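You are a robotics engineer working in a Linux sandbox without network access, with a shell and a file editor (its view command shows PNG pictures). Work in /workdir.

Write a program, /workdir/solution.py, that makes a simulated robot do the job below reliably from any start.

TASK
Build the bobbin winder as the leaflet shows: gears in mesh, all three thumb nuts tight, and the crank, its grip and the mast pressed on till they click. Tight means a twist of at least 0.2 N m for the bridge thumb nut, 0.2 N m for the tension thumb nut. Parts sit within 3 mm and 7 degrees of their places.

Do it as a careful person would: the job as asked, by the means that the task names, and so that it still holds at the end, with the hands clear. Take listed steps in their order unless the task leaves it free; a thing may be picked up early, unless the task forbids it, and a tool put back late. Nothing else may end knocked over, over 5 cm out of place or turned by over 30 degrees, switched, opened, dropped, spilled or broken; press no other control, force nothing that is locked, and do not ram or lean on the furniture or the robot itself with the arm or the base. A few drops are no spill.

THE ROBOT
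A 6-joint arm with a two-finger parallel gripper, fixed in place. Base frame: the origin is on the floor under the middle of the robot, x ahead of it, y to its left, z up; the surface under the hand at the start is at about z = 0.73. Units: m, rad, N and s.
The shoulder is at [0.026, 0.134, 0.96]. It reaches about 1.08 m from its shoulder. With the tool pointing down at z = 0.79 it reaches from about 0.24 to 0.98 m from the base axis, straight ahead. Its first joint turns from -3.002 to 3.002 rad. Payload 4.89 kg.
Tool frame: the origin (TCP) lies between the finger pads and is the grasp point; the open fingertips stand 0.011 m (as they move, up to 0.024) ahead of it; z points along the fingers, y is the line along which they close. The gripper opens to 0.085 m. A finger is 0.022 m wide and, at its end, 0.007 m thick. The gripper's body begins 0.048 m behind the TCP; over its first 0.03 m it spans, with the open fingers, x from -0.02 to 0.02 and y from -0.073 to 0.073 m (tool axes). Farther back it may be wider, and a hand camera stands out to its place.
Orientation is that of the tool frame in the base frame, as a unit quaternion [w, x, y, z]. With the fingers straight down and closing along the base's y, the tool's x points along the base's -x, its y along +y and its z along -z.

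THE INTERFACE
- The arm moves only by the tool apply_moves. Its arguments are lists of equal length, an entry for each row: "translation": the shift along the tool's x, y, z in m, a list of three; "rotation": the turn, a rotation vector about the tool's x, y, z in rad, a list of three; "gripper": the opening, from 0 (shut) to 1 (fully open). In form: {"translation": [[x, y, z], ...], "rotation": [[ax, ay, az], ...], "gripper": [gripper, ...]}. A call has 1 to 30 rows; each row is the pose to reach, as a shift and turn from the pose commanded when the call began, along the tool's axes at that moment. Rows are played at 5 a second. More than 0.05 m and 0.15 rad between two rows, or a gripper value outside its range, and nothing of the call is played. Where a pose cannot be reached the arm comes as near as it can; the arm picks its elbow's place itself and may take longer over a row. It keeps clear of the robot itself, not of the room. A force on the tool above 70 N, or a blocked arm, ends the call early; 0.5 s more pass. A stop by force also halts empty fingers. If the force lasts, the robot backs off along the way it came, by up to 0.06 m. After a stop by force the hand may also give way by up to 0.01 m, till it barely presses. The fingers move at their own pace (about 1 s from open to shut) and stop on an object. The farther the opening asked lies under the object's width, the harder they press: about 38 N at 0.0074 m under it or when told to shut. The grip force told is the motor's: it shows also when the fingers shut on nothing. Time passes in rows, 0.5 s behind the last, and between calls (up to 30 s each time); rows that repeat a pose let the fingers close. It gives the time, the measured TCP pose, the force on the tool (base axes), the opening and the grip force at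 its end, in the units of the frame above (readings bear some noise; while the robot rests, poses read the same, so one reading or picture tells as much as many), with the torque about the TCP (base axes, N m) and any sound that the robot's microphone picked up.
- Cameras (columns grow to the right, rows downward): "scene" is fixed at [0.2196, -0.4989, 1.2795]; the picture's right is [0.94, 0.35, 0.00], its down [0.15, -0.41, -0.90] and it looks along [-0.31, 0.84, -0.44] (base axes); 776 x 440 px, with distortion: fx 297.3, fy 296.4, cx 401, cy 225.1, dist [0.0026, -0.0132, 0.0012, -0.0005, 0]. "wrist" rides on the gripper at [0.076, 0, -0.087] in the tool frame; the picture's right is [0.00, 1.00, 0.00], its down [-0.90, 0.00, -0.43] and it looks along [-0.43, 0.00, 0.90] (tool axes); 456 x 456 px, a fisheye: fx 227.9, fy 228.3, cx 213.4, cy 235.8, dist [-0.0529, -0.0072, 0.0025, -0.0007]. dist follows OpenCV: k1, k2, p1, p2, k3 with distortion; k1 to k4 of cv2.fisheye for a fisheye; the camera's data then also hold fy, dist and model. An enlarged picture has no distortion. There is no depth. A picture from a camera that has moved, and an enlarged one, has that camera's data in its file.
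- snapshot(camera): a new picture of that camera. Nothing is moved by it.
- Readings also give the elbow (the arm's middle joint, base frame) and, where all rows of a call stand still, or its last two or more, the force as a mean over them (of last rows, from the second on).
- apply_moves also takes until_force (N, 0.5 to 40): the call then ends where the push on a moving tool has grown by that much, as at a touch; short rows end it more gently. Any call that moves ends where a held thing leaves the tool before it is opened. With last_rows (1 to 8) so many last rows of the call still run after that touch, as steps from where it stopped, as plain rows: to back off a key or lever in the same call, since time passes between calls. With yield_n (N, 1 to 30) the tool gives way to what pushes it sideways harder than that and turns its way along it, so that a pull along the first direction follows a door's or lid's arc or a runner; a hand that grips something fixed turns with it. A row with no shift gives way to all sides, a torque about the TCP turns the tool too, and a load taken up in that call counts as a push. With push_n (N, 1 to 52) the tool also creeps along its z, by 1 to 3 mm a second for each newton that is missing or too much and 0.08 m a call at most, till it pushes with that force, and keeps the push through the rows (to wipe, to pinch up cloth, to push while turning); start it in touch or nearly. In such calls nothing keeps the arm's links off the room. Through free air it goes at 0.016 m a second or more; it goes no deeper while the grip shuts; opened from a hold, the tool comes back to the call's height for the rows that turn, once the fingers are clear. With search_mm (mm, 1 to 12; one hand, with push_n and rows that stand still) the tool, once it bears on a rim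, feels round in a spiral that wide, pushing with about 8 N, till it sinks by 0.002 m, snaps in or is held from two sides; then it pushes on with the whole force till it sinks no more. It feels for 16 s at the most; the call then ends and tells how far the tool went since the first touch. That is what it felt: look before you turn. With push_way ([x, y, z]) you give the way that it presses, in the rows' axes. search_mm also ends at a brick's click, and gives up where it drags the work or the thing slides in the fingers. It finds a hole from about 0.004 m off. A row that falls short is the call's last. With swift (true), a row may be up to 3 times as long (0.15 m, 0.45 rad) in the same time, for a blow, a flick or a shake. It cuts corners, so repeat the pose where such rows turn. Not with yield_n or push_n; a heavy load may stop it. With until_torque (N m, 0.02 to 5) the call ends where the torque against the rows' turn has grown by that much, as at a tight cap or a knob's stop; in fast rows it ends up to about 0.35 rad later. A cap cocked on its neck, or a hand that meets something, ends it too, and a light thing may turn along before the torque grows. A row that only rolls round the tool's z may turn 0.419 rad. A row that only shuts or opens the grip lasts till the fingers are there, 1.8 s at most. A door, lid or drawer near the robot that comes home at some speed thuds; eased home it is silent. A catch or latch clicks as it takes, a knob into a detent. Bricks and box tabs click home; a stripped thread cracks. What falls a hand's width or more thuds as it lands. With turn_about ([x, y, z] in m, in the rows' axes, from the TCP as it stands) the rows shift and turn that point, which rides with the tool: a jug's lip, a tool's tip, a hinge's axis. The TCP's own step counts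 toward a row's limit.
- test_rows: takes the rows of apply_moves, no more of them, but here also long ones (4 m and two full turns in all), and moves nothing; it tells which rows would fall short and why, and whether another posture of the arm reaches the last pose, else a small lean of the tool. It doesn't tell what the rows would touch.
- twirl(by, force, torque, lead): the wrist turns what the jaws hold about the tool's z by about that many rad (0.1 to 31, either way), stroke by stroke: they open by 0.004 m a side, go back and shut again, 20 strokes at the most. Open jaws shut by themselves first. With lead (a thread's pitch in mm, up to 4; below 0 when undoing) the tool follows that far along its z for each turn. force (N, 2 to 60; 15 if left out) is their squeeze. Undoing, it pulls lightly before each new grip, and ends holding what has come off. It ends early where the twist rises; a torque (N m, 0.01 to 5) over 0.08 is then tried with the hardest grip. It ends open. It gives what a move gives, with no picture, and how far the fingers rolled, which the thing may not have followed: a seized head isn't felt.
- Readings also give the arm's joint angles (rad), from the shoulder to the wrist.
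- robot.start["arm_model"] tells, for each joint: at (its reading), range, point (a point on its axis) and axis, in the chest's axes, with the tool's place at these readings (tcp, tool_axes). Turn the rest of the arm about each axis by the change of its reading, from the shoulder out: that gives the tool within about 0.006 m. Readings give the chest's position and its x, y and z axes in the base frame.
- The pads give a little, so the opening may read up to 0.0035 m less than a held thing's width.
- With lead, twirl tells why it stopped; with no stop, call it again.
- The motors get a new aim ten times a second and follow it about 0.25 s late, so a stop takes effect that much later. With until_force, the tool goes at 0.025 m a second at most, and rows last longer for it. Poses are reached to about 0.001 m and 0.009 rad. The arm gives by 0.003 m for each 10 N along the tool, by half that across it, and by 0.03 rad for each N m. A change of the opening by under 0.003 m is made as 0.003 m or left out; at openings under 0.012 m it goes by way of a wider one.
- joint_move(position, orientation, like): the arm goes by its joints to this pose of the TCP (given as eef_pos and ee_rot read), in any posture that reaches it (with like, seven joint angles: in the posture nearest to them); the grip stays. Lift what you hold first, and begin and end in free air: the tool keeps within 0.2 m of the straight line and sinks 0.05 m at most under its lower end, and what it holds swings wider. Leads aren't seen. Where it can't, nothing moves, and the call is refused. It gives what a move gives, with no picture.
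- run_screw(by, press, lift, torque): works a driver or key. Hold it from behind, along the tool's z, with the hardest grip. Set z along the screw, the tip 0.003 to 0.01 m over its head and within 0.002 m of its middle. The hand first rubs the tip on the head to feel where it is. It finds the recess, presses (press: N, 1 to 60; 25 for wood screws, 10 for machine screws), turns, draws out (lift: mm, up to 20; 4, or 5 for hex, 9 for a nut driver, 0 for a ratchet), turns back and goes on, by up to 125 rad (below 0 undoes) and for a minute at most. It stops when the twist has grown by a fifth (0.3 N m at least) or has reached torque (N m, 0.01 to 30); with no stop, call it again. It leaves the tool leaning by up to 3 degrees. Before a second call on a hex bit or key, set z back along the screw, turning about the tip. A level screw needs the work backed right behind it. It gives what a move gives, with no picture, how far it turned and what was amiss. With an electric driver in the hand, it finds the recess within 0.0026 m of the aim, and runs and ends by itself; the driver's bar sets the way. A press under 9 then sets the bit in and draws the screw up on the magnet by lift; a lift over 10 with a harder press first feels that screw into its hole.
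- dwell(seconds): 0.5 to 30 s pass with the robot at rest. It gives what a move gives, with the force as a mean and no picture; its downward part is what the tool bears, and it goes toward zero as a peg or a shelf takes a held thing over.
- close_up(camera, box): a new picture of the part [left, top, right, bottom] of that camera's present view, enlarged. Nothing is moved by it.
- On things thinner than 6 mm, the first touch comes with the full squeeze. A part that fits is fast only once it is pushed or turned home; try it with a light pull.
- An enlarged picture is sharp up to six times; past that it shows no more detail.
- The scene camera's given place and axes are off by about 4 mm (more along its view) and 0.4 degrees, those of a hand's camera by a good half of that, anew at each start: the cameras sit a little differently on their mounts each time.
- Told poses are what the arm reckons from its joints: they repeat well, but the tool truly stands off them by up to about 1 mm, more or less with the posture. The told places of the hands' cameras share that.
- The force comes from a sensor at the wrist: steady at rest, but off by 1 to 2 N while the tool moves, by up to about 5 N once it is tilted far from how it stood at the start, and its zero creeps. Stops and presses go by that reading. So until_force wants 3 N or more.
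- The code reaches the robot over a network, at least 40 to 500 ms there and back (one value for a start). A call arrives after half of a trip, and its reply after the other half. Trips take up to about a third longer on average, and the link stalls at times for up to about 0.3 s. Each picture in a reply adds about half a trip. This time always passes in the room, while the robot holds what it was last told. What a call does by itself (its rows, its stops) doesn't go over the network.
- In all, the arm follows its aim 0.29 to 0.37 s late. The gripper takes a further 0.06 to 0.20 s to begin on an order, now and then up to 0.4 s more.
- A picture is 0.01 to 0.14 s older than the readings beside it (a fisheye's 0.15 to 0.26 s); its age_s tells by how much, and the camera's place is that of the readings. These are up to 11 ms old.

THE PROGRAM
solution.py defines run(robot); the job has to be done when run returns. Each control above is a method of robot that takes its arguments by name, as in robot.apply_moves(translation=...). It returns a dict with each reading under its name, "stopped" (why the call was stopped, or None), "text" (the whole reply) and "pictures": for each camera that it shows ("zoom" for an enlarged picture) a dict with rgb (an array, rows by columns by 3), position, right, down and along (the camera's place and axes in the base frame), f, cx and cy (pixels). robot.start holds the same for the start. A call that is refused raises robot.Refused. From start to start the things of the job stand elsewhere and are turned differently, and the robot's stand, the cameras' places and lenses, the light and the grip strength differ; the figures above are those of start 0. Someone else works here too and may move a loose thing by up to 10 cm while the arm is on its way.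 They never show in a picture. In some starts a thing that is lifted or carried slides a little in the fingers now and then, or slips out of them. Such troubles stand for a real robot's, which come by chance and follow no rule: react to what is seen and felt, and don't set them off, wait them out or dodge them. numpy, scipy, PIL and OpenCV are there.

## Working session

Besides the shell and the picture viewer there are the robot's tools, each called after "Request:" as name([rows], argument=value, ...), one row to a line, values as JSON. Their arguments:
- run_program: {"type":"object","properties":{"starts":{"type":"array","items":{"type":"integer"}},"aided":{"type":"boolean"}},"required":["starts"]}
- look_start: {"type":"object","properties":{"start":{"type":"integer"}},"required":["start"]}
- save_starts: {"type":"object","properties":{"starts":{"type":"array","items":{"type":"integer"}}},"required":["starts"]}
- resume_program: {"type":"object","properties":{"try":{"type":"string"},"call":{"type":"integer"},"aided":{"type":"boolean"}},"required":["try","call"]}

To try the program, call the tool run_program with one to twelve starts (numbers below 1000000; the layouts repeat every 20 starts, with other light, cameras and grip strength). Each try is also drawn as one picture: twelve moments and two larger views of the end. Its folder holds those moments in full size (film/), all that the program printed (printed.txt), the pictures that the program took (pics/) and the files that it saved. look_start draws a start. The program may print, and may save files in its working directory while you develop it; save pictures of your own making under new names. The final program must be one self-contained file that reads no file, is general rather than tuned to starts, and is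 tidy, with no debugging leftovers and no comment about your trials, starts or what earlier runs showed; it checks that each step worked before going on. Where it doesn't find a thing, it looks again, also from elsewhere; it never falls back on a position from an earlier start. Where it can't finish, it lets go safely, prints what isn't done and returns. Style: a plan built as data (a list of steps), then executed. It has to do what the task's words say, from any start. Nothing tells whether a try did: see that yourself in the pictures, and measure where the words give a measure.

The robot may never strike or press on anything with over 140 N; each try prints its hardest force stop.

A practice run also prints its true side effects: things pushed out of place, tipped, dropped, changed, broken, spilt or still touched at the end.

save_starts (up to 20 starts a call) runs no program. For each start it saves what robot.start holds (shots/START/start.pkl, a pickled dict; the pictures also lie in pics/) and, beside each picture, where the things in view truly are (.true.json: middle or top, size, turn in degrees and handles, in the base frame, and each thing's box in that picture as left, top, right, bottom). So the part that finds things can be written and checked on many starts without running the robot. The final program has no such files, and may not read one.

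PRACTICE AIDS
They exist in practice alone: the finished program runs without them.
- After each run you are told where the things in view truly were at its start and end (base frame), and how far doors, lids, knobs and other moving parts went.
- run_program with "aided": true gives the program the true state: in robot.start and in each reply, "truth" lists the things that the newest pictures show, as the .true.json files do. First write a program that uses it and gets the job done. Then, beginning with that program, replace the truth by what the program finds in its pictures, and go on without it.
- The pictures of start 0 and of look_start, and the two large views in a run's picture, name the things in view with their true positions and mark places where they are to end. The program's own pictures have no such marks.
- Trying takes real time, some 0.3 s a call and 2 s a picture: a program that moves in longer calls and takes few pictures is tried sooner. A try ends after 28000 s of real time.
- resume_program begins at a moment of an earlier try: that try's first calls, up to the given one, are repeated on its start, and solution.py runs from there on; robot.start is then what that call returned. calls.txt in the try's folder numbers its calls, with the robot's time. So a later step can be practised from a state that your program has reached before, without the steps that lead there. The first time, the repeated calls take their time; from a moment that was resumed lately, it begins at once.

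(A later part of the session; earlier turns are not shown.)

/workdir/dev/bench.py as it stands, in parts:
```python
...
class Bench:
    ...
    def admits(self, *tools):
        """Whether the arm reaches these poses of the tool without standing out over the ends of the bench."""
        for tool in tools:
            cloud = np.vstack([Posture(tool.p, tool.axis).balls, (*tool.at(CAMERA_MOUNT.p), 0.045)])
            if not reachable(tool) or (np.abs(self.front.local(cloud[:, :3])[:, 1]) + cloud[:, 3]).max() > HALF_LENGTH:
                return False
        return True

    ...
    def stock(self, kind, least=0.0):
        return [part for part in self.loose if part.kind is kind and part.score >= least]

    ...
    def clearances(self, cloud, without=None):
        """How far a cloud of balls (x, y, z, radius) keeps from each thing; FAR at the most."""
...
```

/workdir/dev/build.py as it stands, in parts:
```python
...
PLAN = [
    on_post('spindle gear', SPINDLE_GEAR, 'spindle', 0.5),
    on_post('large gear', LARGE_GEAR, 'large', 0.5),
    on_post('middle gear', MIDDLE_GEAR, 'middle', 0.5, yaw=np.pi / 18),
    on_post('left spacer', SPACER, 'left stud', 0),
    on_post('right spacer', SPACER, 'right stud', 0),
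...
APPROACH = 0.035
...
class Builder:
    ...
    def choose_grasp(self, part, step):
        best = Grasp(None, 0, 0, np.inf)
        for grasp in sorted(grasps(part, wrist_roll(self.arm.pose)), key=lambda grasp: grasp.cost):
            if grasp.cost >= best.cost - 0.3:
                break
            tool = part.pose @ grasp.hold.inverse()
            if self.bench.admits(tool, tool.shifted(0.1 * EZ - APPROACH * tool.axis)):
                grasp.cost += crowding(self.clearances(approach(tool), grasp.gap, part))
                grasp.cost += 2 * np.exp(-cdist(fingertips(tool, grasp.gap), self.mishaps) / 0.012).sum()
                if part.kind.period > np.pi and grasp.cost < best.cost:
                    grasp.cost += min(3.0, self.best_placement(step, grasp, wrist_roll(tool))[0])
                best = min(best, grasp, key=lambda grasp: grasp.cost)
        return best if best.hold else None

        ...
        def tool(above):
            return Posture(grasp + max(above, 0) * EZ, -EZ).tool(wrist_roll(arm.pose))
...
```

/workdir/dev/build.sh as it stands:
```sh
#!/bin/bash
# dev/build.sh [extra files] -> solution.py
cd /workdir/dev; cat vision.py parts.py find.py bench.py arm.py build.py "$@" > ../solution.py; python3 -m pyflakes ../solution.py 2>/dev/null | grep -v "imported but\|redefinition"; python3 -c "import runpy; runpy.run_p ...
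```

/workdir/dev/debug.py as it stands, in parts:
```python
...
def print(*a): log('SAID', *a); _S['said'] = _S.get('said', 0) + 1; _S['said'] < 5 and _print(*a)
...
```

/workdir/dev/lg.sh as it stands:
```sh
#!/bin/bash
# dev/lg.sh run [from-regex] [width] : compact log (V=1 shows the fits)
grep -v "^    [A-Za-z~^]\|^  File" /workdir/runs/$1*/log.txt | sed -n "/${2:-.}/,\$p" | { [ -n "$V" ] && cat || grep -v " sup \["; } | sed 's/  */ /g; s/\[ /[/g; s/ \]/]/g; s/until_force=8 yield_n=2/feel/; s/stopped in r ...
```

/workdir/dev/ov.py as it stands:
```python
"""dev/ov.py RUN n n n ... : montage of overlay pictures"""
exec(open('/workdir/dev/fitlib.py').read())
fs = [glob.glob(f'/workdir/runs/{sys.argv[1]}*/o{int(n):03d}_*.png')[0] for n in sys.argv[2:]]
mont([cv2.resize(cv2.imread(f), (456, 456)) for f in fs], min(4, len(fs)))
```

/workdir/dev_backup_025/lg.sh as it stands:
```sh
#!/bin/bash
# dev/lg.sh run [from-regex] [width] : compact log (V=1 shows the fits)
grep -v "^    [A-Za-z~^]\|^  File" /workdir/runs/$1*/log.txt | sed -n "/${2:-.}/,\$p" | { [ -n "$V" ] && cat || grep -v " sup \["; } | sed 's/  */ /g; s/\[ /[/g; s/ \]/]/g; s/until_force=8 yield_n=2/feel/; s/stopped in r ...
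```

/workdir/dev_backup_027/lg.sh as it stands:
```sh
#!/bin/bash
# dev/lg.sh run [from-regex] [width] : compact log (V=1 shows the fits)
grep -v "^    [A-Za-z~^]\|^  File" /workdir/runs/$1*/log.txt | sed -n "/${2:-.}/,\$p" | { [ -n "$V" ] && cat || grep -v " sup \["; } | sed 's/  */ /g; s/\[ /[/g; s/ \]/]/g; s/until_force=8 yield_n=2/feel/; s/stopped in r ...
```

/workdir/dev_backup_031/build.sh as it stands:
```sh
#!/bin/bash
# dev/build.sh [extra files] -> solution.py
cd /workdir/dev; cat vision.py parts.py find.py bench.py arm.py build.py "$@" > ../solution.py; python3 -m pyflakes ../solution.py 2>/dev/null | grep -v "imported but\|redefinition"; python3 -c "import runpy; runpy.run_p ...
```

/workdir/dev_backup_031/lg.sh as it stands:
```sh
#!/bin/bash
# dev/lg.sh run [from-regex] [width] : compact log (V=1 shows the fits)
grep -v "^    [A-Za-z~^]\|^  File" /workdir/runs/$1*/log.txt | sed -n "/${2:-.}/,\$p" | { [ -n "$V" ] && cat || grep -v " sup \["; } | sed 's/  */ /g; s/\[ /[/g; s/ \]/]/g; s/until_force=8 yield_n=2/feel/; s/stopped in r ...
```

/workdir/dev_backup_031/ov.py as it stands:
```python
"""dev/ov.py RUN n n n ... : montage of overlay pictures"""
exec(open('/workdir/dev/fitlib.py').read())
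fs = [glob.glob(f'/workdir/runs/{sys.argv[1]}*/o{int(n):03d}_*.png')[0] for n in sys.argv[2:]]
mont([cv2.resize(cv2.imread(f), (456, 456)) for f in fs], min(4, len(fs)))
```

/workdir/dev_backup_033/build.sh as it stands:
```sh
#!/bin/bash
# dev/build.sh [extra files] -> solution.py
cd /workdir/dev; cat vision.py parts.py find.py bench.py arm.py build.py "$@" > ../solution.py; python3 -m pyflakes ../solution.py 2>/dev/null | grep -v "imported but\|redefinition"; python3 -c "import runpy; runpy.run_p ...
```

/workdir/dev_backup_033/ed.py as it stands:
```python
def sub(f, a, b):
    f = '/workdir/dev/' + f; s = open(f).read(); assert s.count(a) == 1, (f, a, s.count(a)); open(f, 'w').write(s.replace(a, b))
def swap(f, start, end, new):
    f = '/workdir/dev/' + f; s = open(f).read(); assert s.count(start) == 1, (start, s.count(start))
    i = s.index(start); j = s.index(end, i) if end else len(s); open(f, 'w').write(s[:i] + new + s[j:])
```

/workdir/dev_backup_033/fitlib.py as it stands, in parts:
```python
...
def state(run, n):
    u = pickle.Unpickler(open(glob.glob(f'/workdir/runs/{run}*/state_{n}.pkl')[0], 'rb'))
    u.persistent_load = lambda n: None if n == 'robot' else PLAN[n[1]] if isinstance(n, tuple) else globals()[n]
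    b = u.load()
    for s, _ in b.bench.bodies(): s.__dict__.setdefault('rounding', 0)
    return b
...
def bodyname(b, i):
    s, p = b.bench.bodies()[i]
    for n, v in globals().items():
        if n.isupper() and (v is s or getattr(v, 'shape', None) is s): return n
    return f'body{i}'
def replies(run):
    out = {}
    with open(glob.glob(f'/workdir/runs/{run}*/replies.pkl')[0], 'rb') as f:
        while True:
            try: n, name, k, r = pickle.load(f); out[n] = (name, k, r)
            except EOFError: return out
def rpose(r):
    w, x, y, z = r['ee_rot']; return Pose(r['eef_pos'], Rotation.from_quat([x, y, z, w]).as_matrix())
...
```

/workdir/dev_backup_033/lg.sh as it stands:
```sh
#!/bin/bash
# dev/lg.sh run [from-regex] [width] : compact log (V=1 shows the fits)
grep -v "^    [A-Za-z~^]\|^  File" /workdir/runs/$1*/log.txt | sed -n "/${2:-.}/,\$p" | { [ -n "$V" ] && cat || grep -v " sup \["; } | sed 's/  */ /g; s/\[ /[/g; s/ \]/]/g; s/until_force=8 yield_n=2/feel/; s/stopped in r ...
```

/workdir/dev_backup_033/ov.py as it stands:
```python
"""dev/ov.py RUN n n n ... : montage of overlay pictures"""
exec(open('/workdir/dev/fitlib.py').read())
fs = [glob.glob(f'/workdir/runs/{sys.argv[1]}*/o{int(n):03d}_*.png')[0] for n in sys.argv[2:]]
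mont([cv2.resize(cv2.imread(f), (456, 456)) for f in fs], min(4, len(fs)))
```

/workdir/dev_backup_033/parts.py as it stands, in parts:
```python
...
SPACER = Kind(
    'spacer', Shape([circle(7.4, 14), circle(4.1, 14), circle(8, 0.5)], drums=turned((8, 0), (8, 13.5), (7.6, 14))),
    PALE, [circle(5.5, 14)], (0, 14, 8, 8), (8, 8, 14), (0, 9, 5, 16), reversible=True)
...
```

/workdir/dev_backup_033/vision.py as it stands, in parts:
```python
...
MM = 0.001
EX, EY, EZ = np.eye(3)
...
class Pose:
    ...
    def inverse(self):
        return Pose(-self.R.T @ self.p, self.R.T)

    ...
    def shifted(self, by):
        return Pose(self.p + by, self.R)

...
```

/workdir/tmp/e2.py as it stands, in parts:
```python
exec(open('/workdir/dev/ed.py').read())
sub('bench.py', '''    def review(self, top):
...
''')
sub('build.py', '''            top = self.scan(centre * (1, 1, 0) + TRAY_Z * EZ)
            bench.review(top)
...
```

```bash
cd /workdir; dev/lg.sh 034_start80 . 200 | head -80; ls runs/034_start80/o0*_stock.png runs/034_start80/o0*locate.png | head
```

```text
== left spacer #108 t=190.6 real 0
 grasp [426.68 159.34 730.] yaw -0.5 tilt 0.0 sc 0.58 cost 0.52 gap 26 pitch 0 roll 2.29 [0. 0. 27.92]
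 measured True [426.55 159.46 730.01] yaw -0.5 tilt 0.0 sc 0.75
 #113 until_force=6 t 201.6 z 765.6 gap 26.4 gf 0.4 F [0.2 -0.2 1.9] Tz 0.02 STOP: touch 
 #114 t 202.8 z 765.6 gap 26.4 gf 0.1 F [-0.1 -0.3 0.6] Tz 0.02 
 trays [590.24 161.06] 51.4 [186.69 552.97] 44.5
stock [16/16] thread cone 0.31; crank grip 0.38^84
SAID left spacer: the fingers did not get hold of the spacer
== left spacer #126 t=217.6 real 33
 grasp [426.64 159.19 730.01] yaw -0.5 tilt 0.0 sc 0.75 cost 6.08 gap 26 pitch 0 roll 0.71 [5. -0. 32.42]
 measured True [426.61 159.26 730.75] yaw -0.5 tilt 0.2 sc 0.80
 #132 t 262.5 z 762.9 gap 20.0 gf 45.7 F [0.3 1.2 1.7] Tz 0.29 
 #133 t 263.8 z 762.9 gap 26.0 gf 0.0 F [0.1 -0.2 0.9] Tz 0.03 
 trays [589.41 154.06] 48.2 [186.69 552.97] 44.5
stock [16/16] thread cone 0.31; crank grip 0.38^84
SAID left spacer: the fingers did not get hold of the spacer
== left spacer #145 t=272.7 real 120
 grasp [424.81 160.79 730.75] yaw -0.5 tilt 0.2 sc 0.80 cost 8.50 gap 26 pitch 0 roll 0.72 [0. 0. 32.42]
 measured True [424.94 160.8 730.01] yaw -0.5 tilt 0.0 sc 0.76
 #151 t 317.5 z 762.0 gap 20.0 gf 45.5 F [0. 0.4 1.] Tz 0.51 
 #152 t 318.8 z 762.0 gap 26.0 gf 0.1 F [0. 0. 0.9] Tz 0.01 
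 trays [589.41 154.06] 48.2 [186.69 552.97] 44.5
stock [16/16] thread cone 0.31; crank grip 0.36^80
SAID left spacer: the fingers did not get hold of the spacer
== left spacer #164 t=329.6 real 209
 grasp [422.25 161.89 730.01] yaw -0.5 tilt 0.0 sc 0.76 cost 6.81 gap 26 pitch 0 roll -0.87 [-5. -0. 27.92]
 measured True [422.68 161.93 730.] yaw -0.5 tilt 0.0 sc 0.72
 #170 t 371.4 z 758.5 gap 14.7 gf 46.1 F [-0.7 -0.7 0.7] Tz 0.01 
 held [-5.45 -0.06 28.66] tilt 0.4 yaw 135.3 sc 0.89
 held [-5.43 -0.08 28.65] tilt 0.4 yaw 135.3 sc 0.82
 #176 feel t 385.9 z 776.0 gap 14.7 gf 45.6 F [-0.1 -0.4 0.4] Tz 0.02 
 #177 feel t 387.4 z 774.5 gap 14.7 gf 45.3 F [-0.6 -0.1 1.9] Tz 0.03 STOP: touch 
 left -0.16 side [0.39 -0.19]
 #178 t 388.8 z 774.5 gap 26.0 gf 0.1 F [-0.3 -0.5 0.8] Tz 0.03 
 height -0.30 yaw 30.0
== right spacer #180 t=390.4 real 297
 grasp [499.27 252.3 730.] yaw 3.5 tilt 0.0 sc 0.53 cost 1.60 gap 26 pitch 0 roll 2.09 [5. -0. 27.92]
 measured True [498.98 252.83 730.] yaw 3.5 tilt 0.0 sc 0.74
 #186 t 404.5 z 757.3 gap 14.7 gf 43.4 F [-0.3 -0.4 1.2] Tz 0.01 
 held [4.95 -0.17 27.42] tilt 0.3 yaw -48.5 sc 0.77
 held [4.95 -0.2 27.42] tilt 0.3 yaw -48.5 sc 0.77
 #192 feel t 417.9 z 775.0 gap 14.7 gf 42.7 F [-0.1 -0.9 1.2] Tz 0.02 
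 #193 feel t 419.3 z 773.6 gap 14.7 gf 43.2 F [-1.1 -1.8 8.1] Tz 0.02 
 left 0.20 side [0.78 0.58]
 #194 t 421.3 z 773.6 gap 26.0 gf 0.1 F [-0.2 -0.7 0.9] Tz 0.01 
 height 1.47 yaw -135.0
== bridge #196 t=422.9 real 332
 grasp [528.62 208.64 745.31] yaw 50.8 tilt 4.0 sc 0.75 cost 1.68 gap 44 pitch 0 roll 0.70 [0. 0. 21.81]
 measured True [528.32 208.95 744.96] yaw 50.7 tilt 0.0 sc 0.86
 grasp [528.32 208.95 744.96] yaw 50.7 tilt 0.0 sc 0.86 cost 1.21 gap 44 pitch 0 roll 0.73 [0. 0. 21.81]
 measured True [528.29 208.63 744.94] yaw 50.8 tilt 0.0 sc 0.84
 #204 t 438.6 z 766.2 gap 34.1 gf 45.4 F [-0.9 -0.3 0.6] Tz 0.02 
 held [-0.55 -0.36 21.48] tilt 0.3 yaw -179.9 sc 0.75
 held [-0.48 -0.37 21.51] tilt 0.3 yaw -179.9 sc 0.64
 #210 feel t 451.4 z 785.8 gap 34.1 gf 45.9 F [-1.4 -2.6 6.4] Tz 0.06 
 #211 feel t 452.8 z 780.9 gap 34.1 gf 46.0 F [-0.5 1.1 5.8] Tz -0.03 
 left -0.61 side [0.93 -0.08]
 #212 t 454.6 z 780.9 gap 44.0 gf 0.1 F [-0.1 -0.2 0.8] Tz 0.02 
 height -0.38 yaw 0.1
end real 371
runs/034_start80/o001_left_spacer_locate.png
runs/034_start80/o008_left_spacer_stock.png
runs/034_start80/o009_left_spacer_locate.png
runs/034_start80/o016_left_spacer_stock.png
runs/034_start80/o017_left_spacer_locate.png
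runs/034_start80/o024_left_spacer_stock.png
runs/034_start80/o025_left_spacer_locate.png
runs/034_start80/o038_right_spacer_locate.png
runs/034_start80/o051_bridge_locate.png
```

```bash
cd /workdir; python3 dev/ov.py 034_start80 9 10 11 12 17 18 19 20 && python3 - <<'E'
exec(open('/workdir/dev/fitlib.py').read())
R=replies('034_start80')
for st,n in ((126,131),(145,150)):
    b=state('034_start80',st); part=min(b.bench.stock(SPACER),key=lambda p:p.pose.p[1]); tool=rpose(R[n][2])
    for g in (0.026,0.021,0.016):
        c=b.clearances([tool],g,part); i=c.argmin(); print(st,g,f'{c[i]/MM:.1f}',bodyname(b,i))
E
```

```text
126 0.026 1.2 body3
126 0.021 -1.3 body3
126 0.016 -2.4 body3
145 0.026 0.5 body3
145 0.021 -2.0 body3
145 0.016 -3.3 body3
```

View /workdir/tmp/a.png

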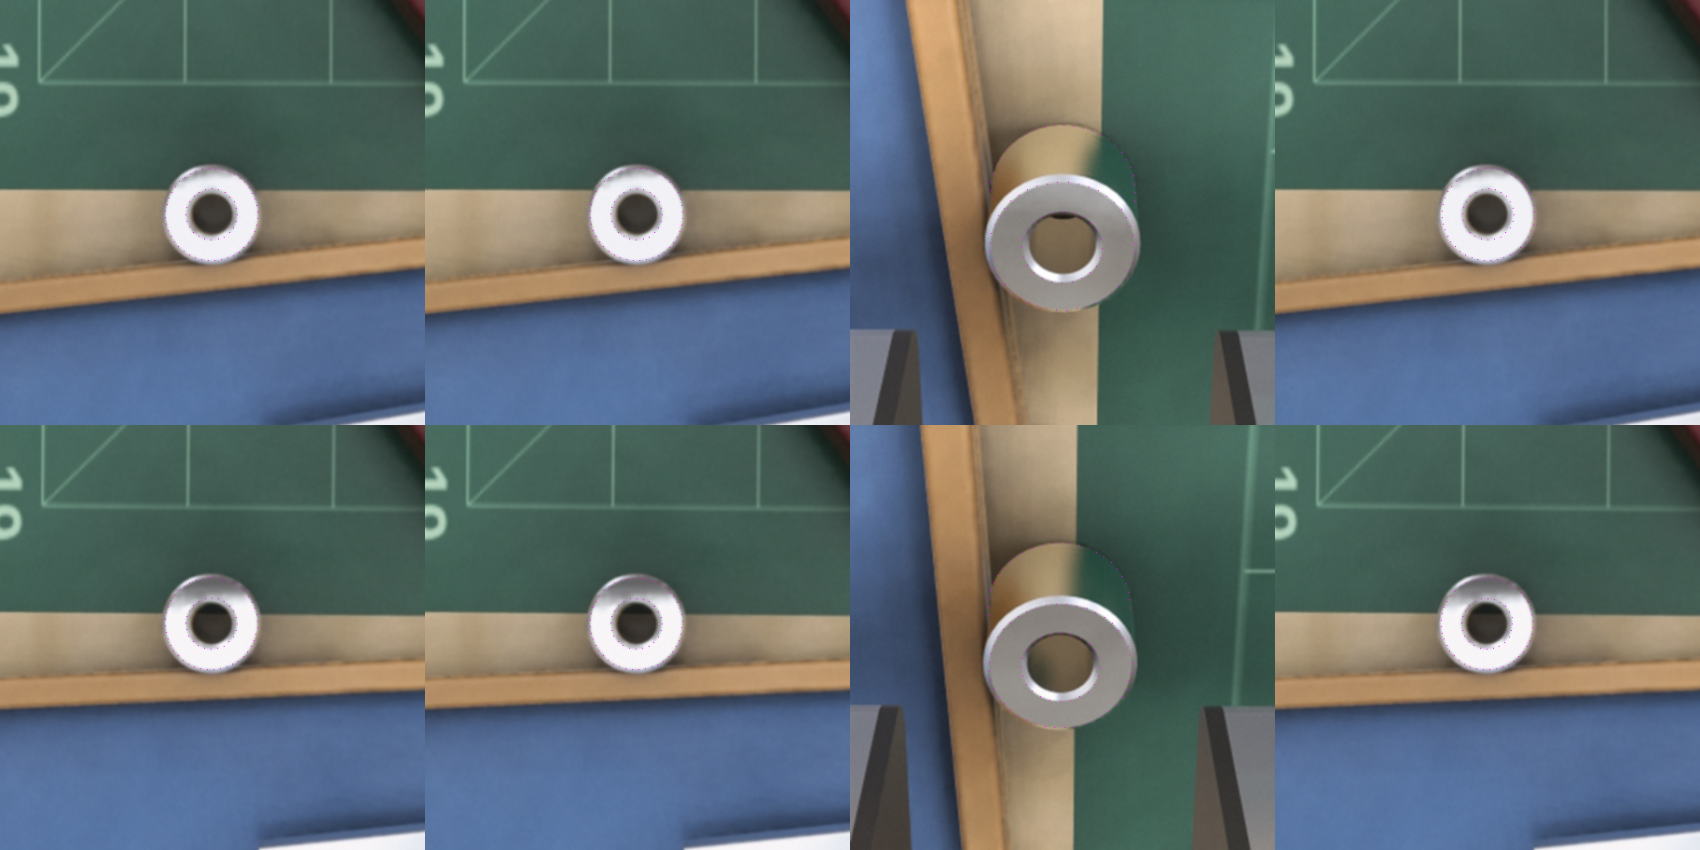

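```bash
cd /workdir; cat > tmp/e3.py <<'E'
exec(open('/workdir/dev/ed.py').read())
sub('build.py', '''            if self.bench.admits(tool, tool.shifted(0.1 * EZ - APPROACH * tool.axis)):
                grasp.cost += crowding''', '''            if (self.bench.admits(tool, tool.shifted(0.1 * EZ - APPROACH * tool.axis))
                    and self.clearances([tool], grasp.width, part).min() > -1.2 * MM):
                grasp.cost += crowding''')
E
python3 dev/dry.py 033_start{78,79,80,81,82,83,84,85,86,87} > tmp/dry_a.txt; python3 tmp/e3.py; python3 dev/dry.py 033_start{78,79,80,81,82,83,84,85,86,87} > tmp/dry_b.txt; cat tmp/dry_b.txt; diff <(sed 's/\/[0-9]*s//g' tmp/dry_a.txt) <(sed 's/\/[0-9]*s//g' tmp/dry_b.txt) && echo same
python3 - <<'E'
exec(open('/workdir/dev/fitlib.py').read())
for st in (126,145):
    b=state('034_start80',st); part=min(b.bench.stock(SPACER),key=lambda p:p.pose.p[1])
    for keep in (True,False):
        if not keep: b.mishaps=np.zeros((0,3))
        g=b.choose_grasp(part,PLAN[3]); print(st,g and (round(g.cost,2),g.gap,g.hold.p/MM,np.degrees(g.hold.tilt),np.degrees((part.pose@g.hold.inverse()).yaw)))
E
```

```text
033_start78 right spacer:0.9/0.0/p0/0s  crank:1.2/0.0/p0/0s  crank grip:4.6/0.0/p60/1s
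033_start79 left thumb nut:3.4/0.0/p24/1s  crank grip:5.6/0.0/p48/2s  thread cone:2.4/0.0/p12/0s
033_start80 crank grip:6.0/0.0/p60/5s
033_start81 crank grip:4.7/0.0/p48/0s  tension thumb nut:1.7/0.0/p0/1s
033_start82 right thumb nut:4.0/0.0/p36/5s  crank grip:1.6/0.0/p0/0s
033_start83 crank:15.6/0.0/p108/2s  crank grip:6.1/0.0/p60/4s
033_start84 right thumb nut:1.7/0.0/p0/1s  crank grip:4.5/0.0/p60/1s
033_start85 crank grip:7.0/0.0/p72/1s
033_start86 crank grip:6.3/0.0/p60/2s  tension thumb nut:1.5/0.0/p0/0s  bobbin:3.1/0.2/p0/4s
033_start87 tension thumb nut:3.7/0.0/p36/3s
same
126 (np.float64(9.06), 0.026000000000000002, array([ 8.66, -0.  , 33.14]), np.float64(156.00000000000003), np.float64(149.99958221298948))
126 (np.float64(6.52), 0.026000000000000002, array([-3.66, -0.  , 33.14]), np.float64(156.00000000000003), np.float64(-45.00040074269363))
145 (np.float64(9.5), 0.026000000000000002, array([-6.87, -0.  , 33.73]), np.float64(167.99999999999994), np.float64(-149.957150604764))
145 (np.float64(6.01), 0.026000000000000002, array([ 1.87,  0.  , 33.73]), np.float64(167.99999999999997), np.float64(-120.03477681477335))
```

```bash
cd /workdir; dev/build.sh debug.py; rm -rf dev_backup_035; cp -r dev dev_backup_035; tail -1 solution.py | cut -c1-100
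```

```text
    log('end', f'real {time.time()-_S["t0"]:.0f}')
```

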